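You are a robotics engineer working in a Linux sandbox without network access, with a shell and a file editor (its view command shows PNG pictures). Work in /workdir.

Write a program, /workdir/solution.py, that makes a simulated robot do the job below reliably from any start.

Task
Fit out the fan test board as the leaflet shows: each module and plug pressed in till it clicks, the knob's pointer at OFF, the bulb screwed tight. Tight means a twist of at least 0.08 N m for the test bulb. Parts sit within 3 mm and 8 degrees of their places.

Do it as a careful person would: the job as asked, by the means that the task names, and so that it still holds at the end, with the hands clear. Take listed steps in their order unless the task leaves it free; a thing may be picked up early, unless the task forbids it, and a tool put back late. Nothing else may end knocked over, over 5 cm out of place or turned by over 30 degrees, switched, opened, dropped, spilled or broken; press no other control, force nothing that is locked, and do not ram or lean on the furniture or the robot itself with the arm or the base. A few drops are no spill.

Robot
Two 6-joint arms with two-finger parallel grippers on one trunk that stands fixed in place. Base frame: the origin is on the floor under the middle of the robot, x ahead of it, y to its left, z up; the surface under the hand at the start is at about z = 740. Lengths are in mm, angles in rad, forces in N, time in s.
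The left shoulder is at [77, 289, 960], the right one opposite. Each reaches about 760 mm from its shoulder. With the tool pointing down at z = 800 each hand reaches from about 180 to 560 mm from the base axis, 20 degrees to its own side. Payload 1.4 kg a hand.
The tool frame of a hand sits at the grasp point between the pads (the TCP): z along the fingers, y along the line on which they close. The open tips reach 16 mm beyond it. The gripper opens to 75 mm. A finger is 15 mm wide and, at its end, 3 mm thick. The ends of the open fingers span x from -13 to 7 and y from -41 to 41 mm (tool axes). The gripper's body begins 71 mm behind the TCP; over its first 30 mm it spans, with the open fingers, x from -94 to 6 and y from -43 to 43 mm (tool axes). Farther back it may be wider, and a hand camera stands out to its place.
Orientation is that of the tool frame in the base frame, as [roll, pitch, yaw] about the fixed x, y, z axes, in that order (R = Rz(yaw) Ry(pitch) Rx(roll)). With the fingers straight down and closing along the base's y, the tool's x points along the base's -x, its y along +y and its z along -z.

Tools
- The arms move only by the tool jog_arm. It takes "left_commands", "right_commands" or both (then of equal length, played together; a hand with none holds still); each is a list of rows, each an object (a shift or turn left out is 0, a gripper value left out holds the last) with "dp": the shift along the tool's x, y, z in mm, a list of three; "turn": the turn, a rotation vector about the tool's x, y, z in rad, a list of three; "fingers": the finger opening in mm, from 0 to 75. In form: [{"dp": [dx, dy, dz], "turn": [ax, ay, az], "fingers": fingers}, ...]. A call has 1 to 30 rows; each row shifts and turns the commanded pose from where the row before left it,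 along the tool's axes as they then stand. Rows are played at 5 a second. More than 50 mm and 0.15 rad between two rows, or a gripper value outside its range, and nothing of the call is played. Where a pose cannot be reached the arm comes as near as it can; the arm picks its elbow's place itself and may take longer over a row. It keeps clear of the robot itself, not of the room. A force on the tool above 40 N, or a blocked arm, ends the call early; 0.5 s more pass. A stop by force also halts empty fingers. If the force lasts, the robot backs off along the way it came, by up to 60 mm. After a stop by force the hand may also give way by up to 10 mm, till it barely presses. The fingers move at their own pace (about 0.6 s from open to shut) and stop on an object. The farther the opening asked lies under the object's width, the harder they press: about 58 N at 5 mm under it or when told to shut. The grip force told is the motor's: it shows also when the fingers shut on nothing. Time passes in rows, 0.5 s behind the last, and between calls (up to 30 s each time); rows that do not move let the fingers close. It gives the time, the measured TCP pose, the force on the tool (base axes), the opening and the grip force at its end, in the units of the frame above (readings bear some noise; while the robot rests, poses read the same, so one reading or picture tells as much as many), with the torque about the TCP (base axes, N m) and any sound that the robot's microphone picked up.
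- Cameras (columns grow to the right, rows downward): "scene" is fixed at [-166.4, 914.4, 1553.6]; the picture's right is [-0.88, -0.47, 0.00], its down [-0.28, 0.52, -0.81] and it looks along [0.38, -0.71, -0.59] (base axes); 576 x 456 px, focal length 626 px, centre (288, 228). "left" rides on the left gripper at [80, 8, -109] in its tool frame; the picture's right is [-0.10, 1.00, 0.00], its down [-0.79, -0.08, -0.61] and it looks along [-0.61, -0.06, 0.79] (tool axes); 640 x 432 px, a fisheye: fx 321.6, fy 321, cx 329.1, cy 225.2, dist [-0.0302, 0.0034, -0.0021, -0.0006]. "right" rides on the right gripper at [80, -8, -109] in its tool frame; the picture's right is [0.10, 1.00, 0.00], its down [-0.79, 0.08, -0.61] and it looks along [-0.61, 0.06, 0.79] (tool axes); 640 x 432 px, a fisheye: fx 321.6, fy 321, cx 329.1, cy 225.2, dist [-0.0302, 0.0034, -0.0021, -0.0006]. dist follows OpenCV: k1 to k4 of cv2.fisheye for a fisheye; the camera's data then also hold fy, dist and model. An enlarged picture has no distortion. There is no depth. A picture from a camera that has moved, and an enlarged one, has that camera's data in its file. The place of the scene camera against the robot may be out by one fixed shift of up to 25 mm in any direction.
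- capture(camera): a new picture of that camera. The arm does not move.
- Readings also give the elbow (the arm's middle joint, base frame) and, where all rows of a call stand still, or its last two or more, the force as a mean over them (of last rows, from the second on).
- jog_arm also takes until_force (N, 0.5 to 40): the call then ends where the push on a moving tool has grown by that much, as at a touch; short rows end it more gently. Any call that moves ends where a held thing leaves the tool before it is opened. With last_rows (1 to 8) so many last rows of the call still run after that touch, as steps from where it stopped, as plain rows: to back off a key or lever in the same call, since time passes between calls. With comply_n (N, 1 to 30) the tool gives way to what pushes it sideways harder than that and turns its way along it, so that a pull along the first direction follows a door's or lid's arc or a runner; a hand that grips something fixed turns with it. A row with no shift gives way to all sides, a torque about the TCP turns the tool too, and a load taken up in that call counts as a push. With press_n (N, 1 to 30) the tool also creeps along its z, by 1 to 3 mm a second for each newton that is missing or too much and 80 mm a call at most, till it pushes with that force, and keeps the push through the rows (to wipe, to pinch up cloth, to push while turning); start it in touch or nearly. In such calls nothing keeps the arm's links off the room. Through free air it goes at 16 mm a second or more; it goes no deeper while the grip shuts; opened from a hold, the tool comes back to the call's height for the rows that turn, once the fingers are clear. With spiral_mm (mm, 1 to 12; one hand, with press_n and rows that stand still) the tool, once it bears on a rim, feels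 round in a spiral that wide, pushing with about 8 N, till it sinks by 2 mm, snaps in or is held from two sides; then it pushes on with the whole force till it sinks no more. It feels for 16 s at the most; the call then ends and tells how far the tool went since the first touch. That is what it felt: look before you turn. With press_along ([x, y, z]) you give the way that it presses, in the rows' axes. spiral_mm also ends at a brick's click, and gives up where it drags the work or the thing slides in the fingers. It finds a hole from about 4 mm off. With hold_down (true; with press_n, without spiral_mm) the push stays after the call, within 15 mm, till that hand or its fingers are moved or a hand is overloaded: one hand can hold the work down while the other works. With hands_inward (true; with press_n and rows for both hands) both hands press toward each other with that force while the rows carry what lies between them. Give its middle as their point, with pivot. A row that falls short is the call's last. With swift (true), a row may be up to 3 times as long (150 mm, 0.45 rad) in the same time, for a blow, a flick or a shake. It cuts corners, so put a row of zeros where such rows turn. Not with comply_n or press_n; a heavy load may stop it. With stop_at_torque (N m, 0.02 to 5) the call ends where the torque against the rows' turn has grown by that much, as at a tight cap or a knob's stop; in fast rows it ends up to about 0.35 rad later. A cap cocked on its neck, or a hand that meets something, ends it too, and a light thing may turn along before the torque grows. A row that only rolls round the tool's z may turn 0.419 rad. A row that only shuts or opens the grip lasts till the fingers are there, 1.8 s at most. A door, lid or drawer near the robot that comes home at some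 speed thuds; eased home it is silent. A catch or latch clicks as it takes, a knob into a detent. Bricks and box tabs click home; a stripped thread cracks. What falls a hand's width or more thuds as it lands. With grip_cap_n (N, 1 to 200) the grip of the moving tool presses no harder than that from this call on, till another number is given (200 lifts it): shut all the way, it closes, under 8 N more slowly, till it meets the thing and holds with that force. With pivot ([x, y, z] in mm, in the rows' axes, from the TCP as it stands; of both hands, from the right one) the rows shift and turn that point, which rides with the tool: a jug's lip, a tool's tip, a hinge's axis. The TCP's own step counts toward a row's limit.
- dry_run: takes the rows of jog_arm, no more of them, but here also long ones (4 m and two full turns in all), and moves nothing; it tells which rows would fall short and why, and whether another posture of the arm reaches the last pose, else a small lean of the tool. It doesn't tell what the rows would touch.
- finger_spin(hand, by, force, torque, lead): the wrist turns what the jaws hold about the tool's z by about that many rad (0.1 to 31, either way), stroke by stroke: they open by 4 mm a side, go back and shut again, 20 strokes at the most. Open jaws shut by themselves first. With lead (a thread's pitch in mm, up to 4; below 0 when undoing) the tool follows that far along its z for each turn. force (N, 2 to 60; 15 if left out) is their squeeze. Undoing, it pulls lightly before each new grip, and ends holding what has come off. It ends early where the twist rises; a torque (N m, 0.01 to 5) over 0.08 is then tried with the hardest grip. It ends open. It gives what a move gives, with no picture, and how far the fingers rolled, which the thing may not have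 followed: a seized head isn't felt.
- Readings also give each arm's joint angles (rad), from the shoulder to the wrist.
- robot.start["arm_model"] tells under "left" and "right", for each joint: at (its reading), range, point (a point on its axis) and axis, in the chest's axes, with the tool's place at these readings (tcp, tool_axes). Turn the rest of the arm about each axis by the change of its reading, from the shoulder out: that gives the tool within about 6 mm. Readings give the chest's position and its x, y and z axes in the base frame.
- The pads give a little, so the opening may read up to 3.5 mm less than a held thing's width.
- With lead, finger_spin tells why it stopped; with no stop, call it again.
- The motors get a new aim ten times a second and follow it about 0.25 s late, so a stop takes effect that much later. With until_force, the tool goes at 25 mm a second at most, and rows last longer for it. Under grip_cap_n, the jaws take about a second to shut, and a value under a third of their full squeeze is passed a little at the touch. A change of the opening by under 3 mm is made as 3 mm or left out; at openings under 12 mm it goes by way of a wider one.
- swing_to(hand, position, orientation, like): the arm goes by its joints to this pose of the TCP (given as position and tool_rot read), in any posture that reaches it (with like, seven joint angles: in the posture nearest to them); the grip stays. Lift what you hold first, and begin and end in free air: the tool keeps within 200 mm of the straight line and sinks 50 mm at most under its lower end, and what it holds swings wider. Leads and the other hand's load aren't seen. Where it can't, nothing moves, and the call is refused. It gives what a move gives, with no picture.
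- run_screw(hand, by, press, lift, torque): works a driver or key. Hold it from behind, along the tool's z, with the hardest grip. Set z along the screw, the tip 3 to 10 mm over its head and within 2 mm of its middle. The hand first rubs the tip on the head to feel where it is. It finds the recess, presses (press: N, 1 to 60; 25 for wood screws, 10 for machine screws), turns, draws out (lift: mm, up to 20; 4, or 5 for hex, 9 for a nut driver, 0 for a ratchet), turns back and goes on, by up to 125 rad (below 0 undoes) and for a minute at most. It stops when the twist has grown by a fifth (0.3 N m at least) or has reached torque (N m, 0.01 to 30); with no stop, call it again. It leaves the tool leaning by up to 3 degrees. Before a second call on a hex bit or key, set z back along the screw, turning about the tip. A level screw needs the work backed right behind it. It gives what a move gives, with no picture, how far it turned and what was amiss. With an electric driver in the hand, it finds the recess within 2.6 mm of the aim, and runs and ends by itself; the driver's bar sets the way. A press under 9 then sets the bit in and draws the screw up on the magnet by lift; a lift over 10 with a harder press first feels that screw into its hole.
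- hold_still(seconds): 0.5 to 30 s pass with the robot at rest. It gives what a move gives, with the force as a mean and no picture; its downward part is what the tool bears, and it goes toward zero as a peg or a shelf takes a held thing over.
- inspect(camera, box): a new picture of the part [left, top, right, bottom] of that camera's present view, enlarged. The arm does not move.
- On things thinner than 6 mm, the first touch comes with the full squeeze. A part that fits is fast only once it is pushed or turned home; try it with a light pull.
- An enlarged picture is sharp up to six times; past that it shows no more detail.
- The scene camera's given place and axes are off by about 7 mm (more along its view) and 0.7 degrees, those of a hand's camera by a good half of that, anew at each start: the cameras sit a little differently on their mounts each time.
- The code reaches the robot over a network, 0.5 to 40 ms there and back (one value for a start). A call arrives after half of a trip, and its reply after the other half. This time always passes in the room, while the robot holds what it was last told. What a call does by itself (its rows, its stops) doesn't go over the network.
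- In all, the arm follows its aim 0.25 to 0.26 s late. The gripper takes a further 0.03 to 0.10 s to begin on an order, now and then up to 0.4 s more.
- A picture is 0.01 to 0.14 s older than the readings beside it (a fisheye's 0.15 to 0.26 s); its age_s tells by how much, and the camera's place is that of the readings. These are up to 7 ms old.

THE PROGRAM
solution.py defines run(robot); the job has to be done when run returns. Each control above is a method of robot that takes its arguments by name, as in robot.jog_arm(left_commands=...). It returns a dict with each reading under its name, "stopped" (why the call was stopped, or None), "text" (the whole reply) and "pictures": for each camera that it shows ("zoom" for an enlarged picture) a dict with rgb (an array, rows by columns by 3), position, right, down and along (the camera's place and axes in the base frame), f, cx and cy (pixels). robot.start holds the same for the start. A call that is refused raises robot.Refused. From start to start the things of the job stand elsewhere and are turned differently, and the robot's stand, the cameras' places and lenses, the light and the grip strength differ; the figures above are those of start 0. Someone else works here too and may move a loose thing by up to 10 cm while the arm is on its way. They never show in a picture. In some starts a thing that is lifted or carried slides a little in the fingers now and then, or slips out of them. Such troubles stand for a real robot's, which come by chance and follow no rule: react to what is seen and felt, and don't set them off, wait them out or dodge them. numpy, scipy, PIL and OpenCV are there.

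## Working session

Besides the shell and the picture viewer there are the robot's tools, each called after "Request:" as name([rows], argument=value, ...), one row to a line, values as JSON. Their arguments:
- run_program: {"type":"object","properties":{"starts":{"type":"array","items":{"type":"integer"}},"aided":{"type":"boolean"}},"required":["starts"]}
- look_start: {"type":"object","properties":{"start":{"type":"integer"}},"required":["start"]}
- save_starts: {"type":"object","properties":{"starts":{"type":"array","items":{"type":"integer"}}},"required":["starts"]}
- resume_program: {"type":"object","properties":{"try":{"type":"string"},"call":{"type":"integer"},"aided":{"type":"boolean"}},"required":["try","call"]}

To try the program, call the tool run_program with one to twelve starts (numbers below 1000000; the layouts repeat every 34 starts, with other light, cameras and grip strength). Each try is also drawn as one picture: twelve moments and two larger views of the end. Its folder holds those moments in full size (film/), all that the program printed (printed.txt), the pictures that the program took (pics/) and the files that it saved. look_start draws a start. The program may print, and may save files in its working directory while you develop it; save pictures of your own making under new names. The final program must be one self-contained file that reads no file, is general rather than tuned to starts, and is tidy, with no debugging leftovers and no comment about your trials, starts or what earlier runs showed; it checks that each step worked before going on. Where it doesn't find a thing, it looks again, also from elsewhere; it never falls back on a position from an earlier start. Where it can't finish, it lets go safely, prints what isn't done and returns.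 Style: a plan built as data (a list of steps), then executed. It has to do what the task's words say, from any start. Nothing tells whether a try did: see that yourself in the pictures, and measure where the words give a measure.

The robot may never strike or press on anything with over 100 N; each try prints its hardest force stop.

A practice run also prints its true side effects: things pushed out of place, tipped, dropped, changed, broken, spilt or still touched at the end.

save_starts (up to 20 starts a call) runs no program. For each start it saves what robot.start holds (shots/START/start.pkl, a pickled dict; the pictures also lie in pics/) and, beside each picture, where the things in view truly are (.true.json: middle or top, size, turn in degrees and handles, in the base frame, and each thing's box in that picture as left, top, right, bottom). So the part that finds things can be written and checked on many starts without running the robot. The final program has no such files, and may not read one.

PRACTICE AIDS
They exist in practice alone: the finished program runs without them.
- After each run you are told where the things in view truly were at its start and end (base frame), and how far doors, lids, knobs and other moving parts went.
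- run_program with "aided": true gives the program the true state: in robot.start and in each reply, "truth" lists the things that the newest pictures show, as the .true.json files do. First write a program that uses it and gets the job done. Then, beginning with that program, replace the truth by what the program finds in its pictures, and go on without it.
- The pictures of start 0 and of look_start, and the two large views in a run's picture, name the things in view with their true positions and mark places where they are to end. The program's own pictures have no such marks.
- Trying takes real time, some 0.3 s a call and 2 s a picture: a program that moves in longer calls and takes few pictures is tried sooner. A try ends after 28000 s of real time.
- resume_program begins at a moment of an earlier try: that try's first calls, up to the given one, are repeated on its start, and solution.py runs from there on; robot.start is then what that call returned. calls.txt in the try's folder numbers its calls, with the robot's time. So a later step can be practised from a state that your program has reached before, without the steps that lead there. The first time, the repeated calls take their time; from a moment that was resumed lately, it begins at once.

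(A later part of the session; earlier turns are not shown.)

```bash
cd /workdir && cat src/90_main.py src/70_sight.py src/05_plan.py
```

```text
# ---------------------------------------------------------------- the job

def seat_of(cell, step):
    return Seat(cell.board @ shift(step.x, step.y, step.z), step.depth)


def step_of(part):
    return next(step for step in PLAN if step.kind == part.kind)


def shut_in(cell):
    """A loose part that could be taken much better now than when the board has filled up, or None."""
    for part in cell.parts:
        if part not in cell.fitted + cell.at_hand:
            last = max(k for k, step in enumerate(PLAN) if step.kind == part.kind)
            then = cell.fixed + [Thing(step.kind, seat_of(cell, step).pose) for step in PLAN[:last]]
            tools, widths, _, _ = grasps(part.kind)
            if min(grip_costs(then, arm, part.pose @ tools, widths).min() for arm in cell.arms) > 4:
                late = fetch_grip(cell, part, then).cost
                trace("late", part.kind, "%.1f" % (FETCH - late))  #dev
                if late > FETCH - 1.5 and late > fetch_grip(cell, part, cell.fixed + cell.fitted).cost + 0.4:
                    return part
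            cell.at_hand.append(part)
    return None


def fetch(cell, part, step):
    """Picks up the part, or first one that is in the way of it."""
    for _ in range(3):
        wanted = part.kind == step.kind
        choose = partial(Prospects(cell, part, seat_of(cell, step if wanted else step_of(part))).best_grip, wanted)
        grip = choose()
        if grip.cost > FETCH - 1.2:
            bare = fetch_grip(cell, part, cell.fixed + cell.fitted)
            others = [other for other in cell.parts if other is not part and other not in cell.fitted]
            trace("tight", part.kind, "%.1f bare %.1f" % (FETCH - grip.cost, FETCH - bare.cost))  #dev
            if others and bare.cost < min(grip.cost - 0.5, FETCH + 0.5):
                balls = arm_balls(bare.arm.model, bare.arm.reach(bare.pose), bare.width + 5)
                part = min(others, key=lambda other: clearance(*balls, [other]))
                continue
        if grip.cost < FETCH + 0.7:
            return take(cell, part, grip, choose)
    raise Trouble(f"no way to take the {part.kind}")


def lay_aside(cell, arm):
    place = Prospects(cell, arm.part, seat_of(cell, step_of(arm.part))).best_place(arm)[1]
    if place is None:
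        raise Trouble(f"no place for the {arm.part.kind}")
    put_down(cell, arm, place)


def carry(cell, arm, seat):
    """Takes the held part to its seat, or else to the other hand or to the table for a better grip."""
    part, prospects = arm.part, Prospects(cell, arm.part, seat)
    options = [(seatings(cell, arm, seat)[1].min() + 3 * arm.strikes, partial(enter, cell, arm, seat))]
    if options[0][0] > REGRIP + 1:
        cost, grip, pose = prospects.best_meeting(arm)
        options.append((cost + arm.strikes, partial(hand_over, cell, arm, grip, pose)))
        if cost > HAND_OVER + 2.5 or part.pose[2, 2] > 0.9 or arm.strikes:
            cost, pose = prospects.best_place(arm)
            options.append((cost, partial(put_down, cell, arm, pose)))
    cost, action = min(options, key=lambda option: option[0])
    trace("carry", ["%s %.1f" % (a.func.__name__, c) for c, a in options])  #dev
    if np.isinf(cost):
        raise Trouble(f"no way on with the {part.kind}")
    action()


def advance(cell, step):
    """Makes the next move of a step, going by where things are now; tells whether the step is done."""
    seat = seat_of(cell, step)
    parts = [part for part in cell.parts if part.kind == step.kind and part not in cell.fitted]
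    part = min(parts, key=lambda part: (not cell.holder(part), not in_seat(part, seat), part.middle[0]), default=None)
    busy = next((arm for arm in cell.arms if arm.part), None)
    if busy and busy.part is not part:
        lay_aside(cell, busy)
    elif part and in_seat(part, seat):
        if part.kind == "bulb":
            screw_tight(cell, part, seat)
        if cell.holder(part) or cell.clicks < cell.due:
            press_home(cell, part, seat)
        part.pose = nearest_twin(part, seat)
        cell.fitted.append(part)
    elif busy:
        carry(cell, busy, seat)
    elif part is None or cell.last_seen is not None:
        search(cell)
        if step.kind in missing(cell):
            raise Trouble(f"the {step.kind} isn't found")
    else:
        fetch(cell, shut_in(cell) or part, step)
    return part in cell.fitted


def recover(cell):
    """Frees the hands after a trouble; a part that has slipped out is forgotten."""
    cell.shunned += [cell.tried] * (cell.tried is not None)
    for arm in sorted(cell.arms, key=lambda arm: arm.part is not None):
        with suppress(Trouble):
            if arm.slipped:
                cell.forget(arm.part)
                arm.part = None
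            arm.strikes += 1
            if cell.room(arm, arm.q) < 12:
                if not arm.part:
                    arm.grip(arm.gap + 8)
                withdraw(arm)


def perform(cell, step):
    """Sees one step through, move by move, and starts afresh from wherever things are after a trouble."""
    troubles, cell.shunned, cell.tried = 0, [], None
    cell.due, cell.presses = cell.clicks + (step.kind != "bulb"), 0
    trace("=====", step.kind)  #dev
    for _ in range(50):
        try:
            if advance(cell, step):
                return
        except Trouble as trouble:
            print(f"{step.kind}: {trouble}")
            recover(cell)
            troubles += 1
            if troubles == 8:
                break
    raise Trouble(f"the {step.kind} couldn't be fitted")


def stand_down(cell):
    """Sets down what a hand still holds and takes both arms back."""
    for arm in cell.arms:
        with suppress(Trouble):
            if arm.part:
                lay_aside(cell, arm)
        with suppress(Trouble):
            cell.park(arm)


def run(robot):
    cell = Cell(robot)
    try:
        set_up(cell)
        for step in PLAN:
            perform(cell, step)
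        print("All parts are fitted.")
    except Trouble as trouble:
        print(f"Stopped: {trouble}. Not done: {', '.join(step.kind for step in PLAN[len(cell.fitted):])}.")
    stand_down(cell)
# ---------------------------------------------------------------- looking closely

def look(cell, arm, points):
    """A view of the points that knows what may hide them."""
    view, other = arm.shoot(points), cell.other(arm)
    view.covers = ([(t, 0.4) for t in cell.parts] + finger_covers(other.tool, other.gap, 3)
                   + [(t, -3.5 if t.kind in RACKS else -0.6) for t in cell.fixed if t.kind == "board" or t.kind in RACKS])
    return view


def surroundings(part, margin):
    return part.middle + grid([-1, 1], [-1, 1], [-1, 1]) * (0.6 * part.shape.radius + margin)


def register(cell, view):
    """Moves a view to where the board and its modules show it to be, and gives that motion."""
    A = adjoint(inv(view.camera) @ cell.board)
    box, modules = next(t for t in cell.fixed if t.kind == "board"), [t for t in cell.fitted if t.kind not in LOOSE]
    fit = fit_shape([view], BOARD, cell.board, A.T @ stiffness(1.5, 0.3) @ A, 3.5, box, 900, modules)
    motion = cell.board @ inv(fit.pose) if fit.score > 0.35 else np.eye(4)
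    trace("reg %.2f" % fit.score, deg6(offset(view.camera, motion @ view.camera)))  #dev
    view.move(motion)
    return motion


def vantage(cell, arm, points, distances, liking, but=None):
    """Sets the arm's camera where it sees most of the points, if it can; liking rates the directions to look from."""
    target, other = points.mean(0), cell.other(arm)
    q = cell.outlooks(arm, target, distances)
    eyes = (arm.model.tool(q) @ arm.model.mount)[:, :3, 3]
    merit = liking(unit(eyes - target)) - norm(eyes - target) / 400 - 0.15 * abs(q - arm.q).max(1)
    covers = finger_covers(other.tool, other.gap, 3) + [(t, 0.4) for t in cell.parts + cell.fixed if t.kind in (*SHAPES, "board")]
    centres, radii = cell.balls(other, other.q)
    for k in np.argsort(-merit)[:120]:
        free = (cdist(np.linspace(target, eyes[k], 12), centres[radii > 0]) - radii[radii > 0]).min() > 5
        merit[k] += 2 * free * unhidden(points, eyes[k], covers, but).mean()
    for k in np.argsort(-merit)[:3]:
        with suppress(Trouble):
            cell.travel(arm, q[k], 0)
            trace("vantage %.2f" % merit[k], arm.hand, unit(eyes[k] - target), norm(eyes[k] - target).round())  #dev
            return True
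    return False


def locate(cell, arm, part):
    """Measures a part that lies in view, even if it has shifted or toppled; one that isn't there is forgotten."""
    view = look(cell, arm, surroundings(part, 22))
    view.covers = [cover for cover in view.covers if cover[0] is not part]
    fit = best_lie(view, part.kind, part.pose, 7)
    for usual in (True, False):
        if fit.score < 0.6:
            floor = max(apply(part.pose, part.shape.corners)[:, 2].min(), TABLE)
            merit, _, other = recognise(view, [part.kind], view.pixels(part.middle), floor, usual)
            trace("  again %.2f: %.2f %.2f" % (fit.score, merit, other.score if other else 0))  #dev
            if merit > 0.38 and other.score > max(0.62, fit.score + 0.06):
                fit = best_lie(view, part.kind, other.pose, 3)
    trace("locate %.2f shown %.2f" % (fit.score, fit.shown), deg6(offset(part.pose, fit.pose)))  #dev
    if fit.score < 0.45:
        cell.forget(part)
        raise Trouble(f"the {part.kind} isn't where it was")
    part.pose = fit.pose


def fit_held(arm, views, tool, turns=False):
    """Measures where the part sits in the fingers, which may have let it slide; with turns, also how it is turned."""
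    part = arm.part
    A = adjoint(shift(z=-11) @ arm.held)
    spread = np.linalg.inv(A.T @ stiffness((3, 0.8, 3), (1.2, 5, 1.2)) @ A)
    spread[5, 5] += 0.03 * (part.kind in ("knob", "capacitor"))
    prior = np.linalg.inv(spread)
    fit = fit_shape(views, part.shape, tool @ arm.held, prior, 3.5, but=part)
    for least, slips in ((0.58, grid([-6, 0, 6], [0, 7], [-0.25, 0, 0.25])), (0.48, grid([-10, 0, 10], [-4, 4, 12], np.arange(-1.2, 1.3, 0.3)))):
        if fit.score < least:
            poses = tool @ shift(slips[:, 0], 0, slips[:, 1] + 11) @ frame(ry(slips[:, 2])) @ shift(z=-11) @ arm.held
            fit = max([fit] + [fit_shape(views, part.shape, pose, prior, 5, but=part, most=120) for pose in poses],
                      key=lambda other: other.score * min(other.shown + 0.6, 1))
    if turns:
        fit = best_turn(views, part.kind, fit.pose, prior, part)
    trace("held %.2f shown %.2f" % (fit.score, fit.shown), deg6(offset(arm.held, inv(tool) @ fit.pose)))  #dev
    if fit.score < 0.4:
        raise Trouble(f"the {part.kind} isn't seen in the fingers")
    arm.held, part.pose = inv(tool) @ fit.pose, fit.pose


def check_held(cell, arm):
    fit_held(arm, [look(cell, arm, surroundings(arm.part, 15))], arm.tool)


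def sight(cell, arm, watching):
    """Measures the held part against the board, and gives its pose in the frame of the tool as that reads."""
    part = arm.part
    views = [look(cell, eye, surroundings(part, 45)) for eye in [arm, cell.other(arm)][:1 + watching]]
    tool = register(cell, views[0]) @ arm.tool
    part.pose = tool @ arm.held
    if watching:
        register(cell, views[1])
    fit_held(arm, views, tool, watching)
    return inv(arm.tool) @ part.pose


def watch(cell, arm):
    """Sets the other hand's camera where it sees the held part's foot from another side, if it can."""
    part = arm.part
    foot = part.shape.corners[part.shape.corners[:, 2] < 0.1]
    foot = apply(part.pose, foot[::1 + len(foot) // 8] - UP)
    own = unit(apply(arm.tool, arm.model.mount[:3, 3]) - foot.mean(0))
    return vantage(cell, cell.other(arm), np.vstack([foot, foot - 14 * UP * (part.pose[2, 3] > PLATE + 26)]), [190, 260, 340],
                   lambda rays: norm(np.cross(rays, own)) - 0.4 * abs(rays[:, 2] - 0.4))


def measure_seated(cell, arm, part, seat):
    """Measures a part that stands in its seat; gives its height over its goal, and the motion from true poses to the arm's readings."""
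    view = look(cell, arm, surroundings(part, 45))
    motion, A, wobble = register(cell, view), adjoint(shift(z=-10)), 6 if part.kind == "bulb" else 0.7
    prior = A.T @ stiffness((0.4, 0.4, 4), (wobble, wobble, 1)) @ A
    goal, fit = nearest_twin(part, seat), Fit(None, 0, None, 0)
    for leans in ([0], [-0.12, 0, 0.12]):
        if fit.score < 0.58:
            x, y, z = grid(leans, leans, np.arange(0, 13, 3)).T
            starts = goal @ shift(z=z + 10) @ frame(rx(x * wobble / 6) @ ry(y * wobble / 6)) @ shift(z=-10)
            fit = max((fit_shape([view], part.shape, start, prior, 2.5, but=part, most=160) for start in starts), key=lambda fit: fit.score)
    trace("in seat %.2f shown %.2f" % (fit.score, fit.shown), deg6(offset(goal, fit.pose)))  #dev
    if fit.score < 0.35:
        raise Trouble(f"the {part.kind} isn't seen in its seat")
    part.pose = fit.pose
    return (fit.pose - goal)[2, 3], inv(motion)


# The leaflet's order: each part's kind, its place on the board, how high its foot ends above the plate, and how deep it goes in.
Step = namedtuple("Step", "kind x y z depth")
PLAN = [Step("bulb holder", -104, 35, -16, 16), Step("capacitor socket", -24, 35, -16, 16),
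        Step("two-pin socket", 52, 35, -16, 16), Step("three-pin socket", 116, 35, -16, 16),
        Step("main switch", -116, -35, -16, 16), Step("fuse base", -80, -35, -16, 16), Step("pilot lamp", -44, -35, -16, 16),
        Step("rocker switch", -4, -35, -16, 16), Step("rocker switch", 27, -35, -16, 16), Step("rocker switch", 58, -35, -16, 16),
        Step("fan regulator", 116, -35, -16, 16),
        Step("bulb", -104, 35, 11, 14),
        Step("fuse carrier", -80, -35, -2, 13), Step("knob", 116, -35, 11.5, 10.5),
        Step("capacitor", -43, 35, -1, 12), Step("capacitor", -5, 35, -1, 12),
        Step("neon tester", 52, 35, -5.2, 16.2), Step("three-pin plug", 116, 35, -5.3, 16.3)]
```

```bash
cd /workdir && cat src/75_hands.py src/60_cell.py src/65_plan.py
```

```text
# ---------------------------------------------------------------- taking, handing over and laying down

def squeeze(part):
    return 25 if part.kind == "bulb" else 200


def opening(cell, arm, part, tool, width):
    """The opening at which the fingers have most room between a part and its neighbours."""
    gaps = np.minimum(width + np.arange(4, 17, 2), 75)
    centres, radii = hand_balls(np.repeat(tool[None], len(gaps), 0), gaps, arm.side)
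    room = clearance(centres[:, radii == 0] + 4 * UP, 0, cell.around(part), 9)
    return gaps[np.minimum(room, (gaps - width) / 2).argmax()]


def hover(cell, part, grip):
    """Brings a hand, open, to where it starts for a grip."""
    arm, tool = grip.arm, part.pose @ grip.tool
    cell.travel(arm, arm.reach(frame(p=45 * grip.back) @ tool), opening(cell, arm, part, tool, grip.width))


def straddle(arm, part, tool):
    """Gets the fingers round a part that is as wide as they open: one goes down first, and shoves the part against itself."""
    across, tips = tool[:3, 1], apply(tool, [0, 0, 14])
    lift = apply(part.pose, part.shape.corners)[:, 2].max() - apply(tool, FINGER_POINTS)[:, 2].min() - 0.5
    rolled = frame(turn(0.14 * np.cross(UP, across)), tips + lift * UP + 3.5 * across) @ frame(p=-tips) @ tool
    arm.glide(shift(z=14) @ rolled)
    arm.settle(shift(z=14) @ rolled, mm=(1, 1, 3), degrees=(1, 1, 2), tries=3)
    arm.glide(rolled, 35)
    arm.settle(rolled, mm=(1.5, 1.5, 1), degrees=(1, 1, 2), tries=3)
    trace("rolled", deg6(offset(rolled, arm.tool)))  #dev
    arm.glide(frame(p=-8 * across) @ rolled, 20)
    trace("shoved", deg6(offset(frame(p=-8 * across) @ rolled, arm.tool)))  #dev
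    part.pose = frame(p=-7 * across) @ part.pose
    arm.glide(frame(p=-7.5 * across) @ tool, 20)


def close_on(part, grip, force):
    """Goes in from where the hand hovers and grips the part."""
    arm, tool, wide = grip.arm, part.pose @ grip.tool, grip.arm.gap
    if grip.width > WIDE:
        straddle(arm, part, tool)
    else:
        near = frame(p=np.clip((arm.tool - tool)[:3, 3] @ grip.back, 0, 17) * grip.back) @ tool
        arm.glide(near)
        arm.settle(near, mm=max(0.15 * (wide - grip.width), 0.6) + 3 * abs(grip.back), degrees=(2, 2, 2), tries=3)
        arm.glide(tool, 35)
    short = arm.settle(part.pose @ grip.tool, mm=(1.3, 1.3, 1), degrees=(2.5, 2.5, 2.5), tries=3)
    trace("at grip", deg6(offset(part.pose @ grip.tool, arm.tool)), arm.gap, grip.width)  #dev
    if short > 4:
        raise Trouble(f"the fingers can't get round the {part.kind}")
    arm.grip(grip.width - 14, force)
    if not -5.5 < arm.gap - grip.width < 2.5:
        trace("gap", arm.gap)  #dev
        arm.grip(wide)
        raise Trouble(f"the fingers missed the {part.kind}")
    astray = twist_of(inv(arm.tool) @ part.pose @ grip.tool) * [1, 0, 1, 0, 1, 0]
    arm.part, arm.held, arm.pinched, arm.strikes = part, twist(astray) @ inv(grip.tool), arm.gap, 0


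def take(cell, part, grip, choose):
    """Hovers over a part and measures it till the grip, as choose renews it, suits where the part lies; then picks it up."""
    measured = False
    for _ in range(5):
        arm, tool = grip.arm, part.pose @ grip.tool
        trace(part.kind, arm.hand, "cost %.1f" % grip.cost, desc(tool), "w%.0f" % grip.width, "" if grip.back is UP else "FETCH")  #dev
        cell.park(cell.other(arm))
        eye = apply(tool, arm.model.mount[:3, 3]) + 45 * grip.back
        points = apply(part.pose, part.shape.points[part.shape.seen_from(apply(inv(part.pose), eye))[0][::5]])
        hidden = unhidden(points, eye, [(t, -1) for t in cell.around(part)]).mean() < 0.55
        if not (hidden and not measured and vantage(cell, arm, points, [220, 300], lambda rays: rays[:, 2], part)):
            hover(cell, part, grip)
            if hidden and measured:
                break
        locate(cell, arm, part)
        measured, grip = True, choose(grip)
        if grip.cost > FETCH + 1:
            raise Trouble(f"no grip on the {part.kind} as it lies")
        change = offset(arm.tool, frame(p=45 * grip.back) @ part.pose @ grip.tool)
        if grip.arm is arm and norm(change[:3]) < 12 and norm(change[3:]) < 0.2 and arm.gap > min(grip.width + 3, 73):
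            break
    else:
        hover(cell, part, grip)
    cell.tried = grip
    close_on(part, grip, squeeze(part))
    grip.arm.glide(frame(p=45 * grip.back) @ grip.arm.tool)
    check_held(cell, grip.arm)


def release(cell, arm):
    part, arm.part = arm.part, None
    arm.grip(min(opening(cell, arm, part, arm.tool, arm.gap + 1.5), arm.gap + 11))


def withdraw(arm):
    """Lifts the hand, as nearly straight up along its pads as it can reach."""
    ways = [frame(p=up * way_up(arm.tool)) @ arm.tool @ shift(z=-back) for up, back in ((45, 0), (32, 0), (22, 15), (10, 30), (0, 35))]
    arm.glide(next((way for way in ways if np.isfinite(arm.model.joints(way)).all()), arm.tool))


def put_down(cell, arm, goal):
    """Sets the held part down at the pose goal and lets go."""
    part = arm.part
    cell.park(cell.other(arm))
    cell.travel(arm, arm.reach(shift(z=30) @ goal @ inv(arm.held)))
    check_held(cell, arm)
    arm.glide(shift(z=6) @ goal @ inv(arm.held))
    arm.settle(shift(z=6) @ goal, arm.held, mm=(2.5, 2.5, 3), degrees=(1, 1, 3), tries=2)
    for _ in range(3):
        height = part.pose[2, 3]
        arm.glide(shift(z=goal[2, 3] - 4 - height) @ arm.tool, 30)
        if height - part.pose[2, 3] < 1.5 or part.pose[2, 3] < goal[2, 3] + 0.3:
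            break
    trace("put", deg6(offset(goal, part.pose)))  #dev
    pose = shift(*(part.pose - goal)[:2, 3]) @ goal
    release(cell, arm)
    part.pose = pose
    withdraw(arm)


def hand_over(cell, giver, grip, pose):
    """Holds the part out at pose, where the other hand takes it with that grip."""
    part, taker = giver.part, grip.arm
    cell.park(taker)
    cell.travel(giver, giver.reach(pose @ inv(giver.held)))
    before = giver.held
    check_held(cell, giver)
    if norm(apply(before, part.shape.centre) - apply(giver.held, part.shape.centre)) > 2.5:
        return
    grip = grip._replace(back=-(part.pose @ grip.tool)[:3, 2])
    cell.travel(taker, taker.reach(part.pose @ grip.tool @ shift(z=-45)), grip.width + 9)
    fit = fit_shape([look(cell, taker, surroundings(part, 15))], part.shape, part.pose, level_prior(part.shape, part.pose, 2, 1.5), 4, but=part)
    trace("offered %.2f shown %.2f" % (fit.score, fit.shown), deg6(offset(part.pose, fit.pose)), desc(giver.tool), desc(taker.tool))  #dev
    if fit.score > 0.45:
        part.pose = fit.pose
    close_on(part, grip, squeeze(part))
    release(cell, giver)
    giver.glide(giver.tool @ shift(z=-45))
    cell.park(giver)
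    check_held(cell, taker)


# ---------------------------------------------------------------- both arms in the room

SIGHT = unit(np.array([-0.3, 0, 0.95]))


class Cell:
    """The two arms, what they hold and what stands round them."""

    def __init__(self, robot):
        self.arms = [Arm(robot, hand) for hand in SIDES]
        self.board, self.fixed, self.parts, self.fitted = np.eye(4), [], [], []
        self.last_seen, self.tried, self.shunned, self.at_hand, self.ghosts = None, None, [], [], []
        self.due, self.presses = 0, 0
        self.rng = np.random.default_rng(0)

    @property
    def clicks(self):
        return sum(arm.clicks for arm in self.arms)

    def other(self, arm):
        return self.arms[arm is self.arms[0]]

    def around(self, part):
        return [t for t in self.fixed + self.parts if t is not part]

    def holder(self, part):
        return next((arm for arm in self.arms if arm.part is part), None)

    def forget(self, part):
        self.parts.remove(part)
        self.last_seen = part.middle
        self.ghosts.append(part.middle)

    def balls(self, arm, q, gap=None):
        centres, radii = arm_balls(arm.model, q, arm.gap if gap is None else gap)
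        if arm.part:
            corners = arm.part.shape.corners[::1 + len(arm.part.shape.corners) // 40]
            centres = np.concatenate([centres, apply(arm.model.tool(q) @ arm.held, corners)], -2)
            radii = np.r_[radii, np.zeros(len(corners))]
        return centres, radii

    def room(self, arm, q, gap=None):
        """How near the arm comes to anything, at each of the joint angles q."""
        balls, other = self.balls(arm, q, gap), self.other(arm)
        return np.minimum(clearance(*balls, self.around(arm.part)), apart(*balls, *self.balls(other, other.q)) - 12)

    def travel(self, arm, goal, fingers=None):
        """Takes the arm to the joint angles goal, on a way that keeps clear of everything."""
        gap = arm.gap if fingers is None else max(fingers, arm.gap)
        ends = np.array([arm.q, goal])
        tight, tools = self.room(arm, ends, gap), arm.model.tool(ends)

        def passable(growth, a, b):
            q = np.linspace(a, b, 3 + int(abs(b - a).max() / 0.035))
            away = cdist(arm.model.tool(q)[:, :3, 3], tools[:, :3, 3]) + 150 * cdist(q, ends)
            return (self.room(arm, q, gap) > np.minimum((tight - 1 + growth * away).min(1), 22)).all()

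        lifts = np.array([shift(z=up) @ T @ shift(z=-back) for T in tools for up, back in grid([0, 30, 70, 120, 180], [0, 50])[1:]])
        hubs = arm.model.joints(pointing(self.rng.uniform([250, -150, 950], [480, 330, 1060], (40, 3)) * [1, arm.side, 1],
                                         self.rng.uniform(-1.5, 1.5, 40), self.rng.uniform(0, 0.7, 40)))
        nodes = np.vstack([arm.model.joints(lifts), hubs, ends + [0.2, 0, 0, 0, 0, 0]])
        nodes = nodes[np.isfinite(nodes).all(1)]
        nodes = np.vstack([ends, nodes[self.room(arm, nodes, gap) > min(8, *tight)]])
        way = next(filter(None, (lazy_route(nodes, partial(passable, growth)) for growth in (0.12, 0.05, 0))), None)
        if way is None:
            raise Trouble("no clear way")
        for node in nodes[way[1:]]:
            arm.follow(np.linspace(arm.q, node, 12), 180, fingers)

    def park(self, arm):
        home = np.radians([-20 if arm.side > 0 else -5, -20, 111, 76, 90, 0])
        if abs(arm.q - home).max() > 0.05:
            self.travel(arm, home)
            arm.anchor()

    def outlooks(self, arm, target, distances):
        """Joint angles, clear of everything, from which the arm's camera sees the target past the fingers."""
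        yaw, tilt, distance = grid(np.radians(np.arange(-165, 180, 15)), np.radians(np.arange(-30, 61, 10)), distances).T
        q = arm.model.joints(pointing(target, yaw, tilt) @ frame(p=-np.outer(distance, SIGHT) - arm.model.mount[:3, 3]))
        q = q[q[:, 2] > 0.65]
        return q[self.room(arm, q) > 25]


# ---------------------------------------------------------------- choosing grips

Seat = namedtuple("Seat", "pose depth")
REGRIP, HAND_OVER = 3.0, 3.5


def slant_costs(tools):
    return 0.9 * np.arccos(np.clip(-tools[..., 2, 2], -1, 1)) ** 2 + 4 * tools[..., 2, 1] ** 2


def grip_costs(things, arm, tools, widths, depth=0, slack=0.0):
    """How awkward it is for the arm to come straight down to each of the tool poses: on the table, or so deep into a seat."""
    costs = np.full(tools.shape[:-2], np.inf)
    index = np.nonzero(((tools[..., 2, 2] < -0.31) & (abs(tools[..., 2, 1]) < 0.36) | (slack > 0)) & np.isfinite(widths))
    q, above = arm.model.joints(np.array([tools[index], shift(z=depth + 22 if depth else 45) @ tools[index]]))
    left = spare(q, above)
    good = left.min(1) > 0.04 - 0.012 * slack
    index, q, left = tuple(k[good] for k in index), q[good], left[good]
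    for chunk in np.array_split(np.arange(len(q)), 1 + len(q) // 1500):
        where = tuple(k[chunk] for k in index)
        gaps = np.minimum(np.broadcast_to(widths, costs.shape)[where] + (4 if depth else 8), 78)
        centres, radii = arm_balls(arm.model, q[chunk], gaps)
        fingers = clearance(centres[:, radii == 0], 0, things, 8)
        sideways = clearance(centres[:, radii == 0] + 5 * UP, 0, things, 8)
        body = clearance(centres[:, radii > 0], radii[radii > 0], things, 20)
        cost = (slant_costs(tools[where]) + 0.6 * np.exp(-left[chunk] / 0.15).sum(1) + 1.5 * np.exp(-sideways / 2.5)
                + 1.2 * np.exp(-body / 7) + 2.5 * (depth > 0) * np.maximum(0.95 - q[chunk, 2], 0))
        costs[where] = np.where((fingers + slack > 1.5) & (body + slack > 3), cost, np.inf)
    return costs


def twins(part, seat):
    """The part's poses in its seat that look alike."""
    return seat.pose @ frame(rz(np.linspace(0, 2 * np.pi, LOOKS[part.kind][1] or 24, endpoint=False)))


def nearest_twin(part, seat):
    return max(twins(part, seat), key=lambda goal: goal[:3, 0] @ part.pose[:3, 0])


def in_seat(part, seat):
    off = offset(nearest_twin(part, seat), part.pose)
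    return norm(off[:2]) < 5 and off[2] < seat.depth - 2 and norm(off[3:]) < 0.3


def seatings(cell, arm, seat):
    """The held part's poses in its seat, and what each costs in the grip that it is in."""
    goals = twins(arm.part, seat)
    return goals, grip_costs(cell.around(arm.part), arm, goals @ inv(arm.held), arm.gap, seat.depth, 2.5)


def free_spots(cell, part):
    """A few places on the table, spread out, with room for a part and the fingers."""
    places = apply(cell.board, at(grid(np.arange(-300, 301, 15), np.arange(-225, 60, 15)), TABLE - PLATE + 16))
    room = clearance(places[:, None], part.shape.radius, [t for t in cell.around(part) if t.kind != "table"], 45)
    merit = np.where(room > 6, room - 0.25 * np.maximum(abs(places[:, 0] - 390) - 50, 0) - 0.06 * abs(places[:, 1]), -np.inf)
    chosen = []
    while len(chosen) < 5 and np.isfinite(merit.max()):
        chosen.append(places[merit.argmax()] * [1, 1, 0] + TABLE * UP)
        merit[norm(places[:, :2] - chosen[-1][:2]) < 70] = -np.inf
    return np.array(chosen)


def meeting(cell, giver, grip):
    """A pose in the air at which the other hand can take the held part with that grip, or None."""
    poses = frame(Rotation.from_quat(cell.rng.normal(size=(12000, 4))).as_matrix(), cell.rng.uniform([290, -80, 865], [420, 80, 950], (12000, 3)))
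    costs, joints = 0.004 * poses[:, 2, 3], []
    for arm, tool in ((giver, inv(giver.held)), (grip.arm, grip.tool)):
        joints.append(arm.model.joints(np.array([poses @ tool, poses @ tool @ shift(z=-45)])))
        costs = costs + np.exp(-spare(*joints[-1]) / 0.25).sum(1) + 0.3 * (poses @ tool)[:, 2, 2]
    for k in np.argsort(costs)[:min(60, np.isfinite(costs).sum())]:
        (mine, radii), (theirs, _) = (arm_balls(arm.model, q[:, k], np.full(2, 60)) for arm, q in zip((giver, grip.arm), joints))
        links = len(LINK_RADII)
        if (clearance(np.r_[mine, theirs], radii, cell.around(giver.part)).min() > 22
                and min(apart(a, radii, b[0, -links:], radii[-links:]).min() for a, b in ((mine, theirs), (theirs, mine))) > 25):
            return poses[k]
    return None


class Prospects:
    """What it costs to get a part into its seat from each way of holding it: at once, by the other hand, or by way of the table."""

    def __init__(self, cell, part, seat):
        self.cell, self.part, self.seat, self.things = cell, part, seat, cell.around(part)
        self.tools, self.widths, self.costs, bearings = grasps(part.kind)
        self.seated = np.array([grip_costs(self.things, arm, seat.pose @ self.tools, self.widths, seat.depth) for arm in cell.arms])
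        order = LOOKS[part.kind][1] or bearings
        self.ends = np.tile(self.seated.reshape(2, order, -1).min(1), order)

    def grip(self, totals):
        a, g = np.unravel_index(totals.argmin(), totals.shape)
        return Grip(totals[a, g], self.cell.arms[a], self.tools[g], self.widths[g], UP, self.part.pose @ self.tools[g])

    def screwing_grip(self):
        """The grip on the seated part from which a hand can best turn it clockwise."""
        costs = (self.seated + 3 * self.costs).reshape(2, 24, -1)
        strokes = [np.max([np.roll(costs, k, 1) for k in range(rows)], 0) + 0.6 * (6 - rows) for rows in (3, 4, 5, 6)]
        return self.grip(np.min(strokes, 0).reshape(2, -1))

    def takers(self, giver):
        """The grips in which the other hand would best seat the part."""
        taker = self.cell.other(giver)
        costs = np.where(self.widths < WIDE, self.ends[self.cell.arms.index(taker)] + self.costs, np.inf)
        best = np.argsort(costs)[:min(40, np.isfinite(costs).sum())]
        return [Grip(costs[g] + HAND_OVER, taker, self.tools[g], self.widths[g], None, None) for g in best]

    def handing(self, giver, tools, widths):
        """What a hand-over costs from each of the giver's grips (columns) to each of the taker's, as far as that is worth knowing."""
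        takers = self.takers(giver)
        costs = np.full((len(takers) + 1, len(tools)), np.inf)
        for row, grip in zip(costs, takers):
            open_ = np.isfinite(widths) & ((costs.min(0) > grip.cost + 0.3) | (len(tools) == 1))
            room = hands_apart(tools[open_], widths[open_], grip.tool, grip.width)
            row[open_] = np.where(room > 4, grip.cost + 2 * np.exp((4 - room) / 3), np.inf)
        return costs

    def onward(self, wanted):
        """What it costs to seat the part without setting it down, from the wanted grips."""
        costs = self.ends.copy()
        for row, arm, these in zip(costs, self.cell.arms, wanted & (self.ends > HAND_OVER + 1)):
            row[these] = np.minimum(row[these], self.handing(arm, self.tools[these], self.widths[these]).min(0))
        return costs

    def on_table(self, places, costs):
        """Adds what it costs to hold the part at each of the places, which lie alike, for the most promising grips."""
        totals = np.full((len(places),) + costs.shape, np.inf, np.float32)
        for a, arm in enumerate(self.cell.arms):
            promise = costs[a] + slant_costs(places[0] @ self.tools) + 0 * self.widths.clip(0, 99)
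            best = np.argsort(promise)[:min(40, np.isfinite(promise).sum())]
            totals[:, a, best] = costs[a, best] + grip_costs(self.things, arm, places[:, None] @ self.tools[best], self.widths[best])
        return totals

    @cached_property
    def stands(self):
        return np.array([frame(rz(np.arange(12) * np.pi / 6), spot) for spot in free_spots(self.cell, self.part)]).reshape(-1, 4, 4)

    @cached_property
    def places(self):
        """For each way in which the part may be set down: poses on the table, and what it costs to go on from them."""
        places, stands = [], self.stands
        for rest in steady(self.part) if len(stands) else ():
            tools = rest @ self.tools
            level = (slant_costs(tools) < 1.1) & (abs(tools[:, 2, 1]) < 0.15) & np.isfinite(self.widths)
            costs = np.where(level, self.onward(level & (rest[2, 2] < 0.9)) + self.costs, np.inf)
            places.append((stands @ rest, REGRIP + np.minimum(self.on_table(stands @ rest, costs).min((1, 2)), 13 - 3 * rest[2, 2])))
        return places

    def best_grip(self, seating, ready=None):
        """The best grip on the part where it lies, by preference like one that is made ready. Without seating, it is only to be moved."""
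        tools, totals = self.part.pose @ self.tools, np.full(self.ends.shape, np.inf)
        picks = np.array([self.costs + grip_costs(self.things, arm, tools, self.widths) + 2 * likeness(self.cell.shunned, arm, tools)
                          - likeness([ready] * bool(ready), arm, tools) for arm in self.cell.arms])
        if seating:
            totals = picks + self.ends
        if totals.min() > REGRIP + 1.2 and picks.min() < 6:
            if seating:
                totals = picks + self.onward(picks < picks.min() + 3)
            if totals.min() > HAND_OVER + 3.5 or self.part.pose[2, 2] > 0.9:
                for poses, left in self.places:
                    totals = np.minimum(totals, (self.on_table(poses, picks) + left[:, None, None]).min(0))
        if np.isfinite(totals.min()):
            return self.grip(totals)._replace(cost=picks.flat[totals.argmin()])
        return fetch_grip(self.cell, self.part, self.things, ready)

    def best_place(self, arm):
        """The cost and the pose of the best place to set the held part down; as a last resort, leaning as it does now."""
        options, R, shape = [(np.inf, None)], self.part.pose[:3, :3], self.part.shape
        leaning = frame(R, -np.r_[R[:2] @ shape.centre, (shape.corners @ R[2]).min()])
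        for poses, left in self.places + [(self.stands @ leaning, 11)] * bool(self.places):
            costs = left + grip_costs(self.things, arm, poses @ inv(arm.held), arm.gap, 0, 2.5)
            options.append((costs.min(), poses[costs.argmin()]))
        return min(options, key=lambda option: option[0])

    def best_meeting(self, arm):
        """The cost, the taker's grip and the pose of the best hand-over of the held part."""
        takers, costs = self.takers(arm), self.handing(arm, inv(arm.held)[None], np.array([arm.gap + 1.5]))[:, 0]
        for k in np.argsort(costs)[:min(6, np.isfinite(costs).sum())]:
            pose = meeting(self.cell, arm, takers[k])
            if pose is not None:
                return costs[k], takers[k], pose
        return np.inf, None, None
```

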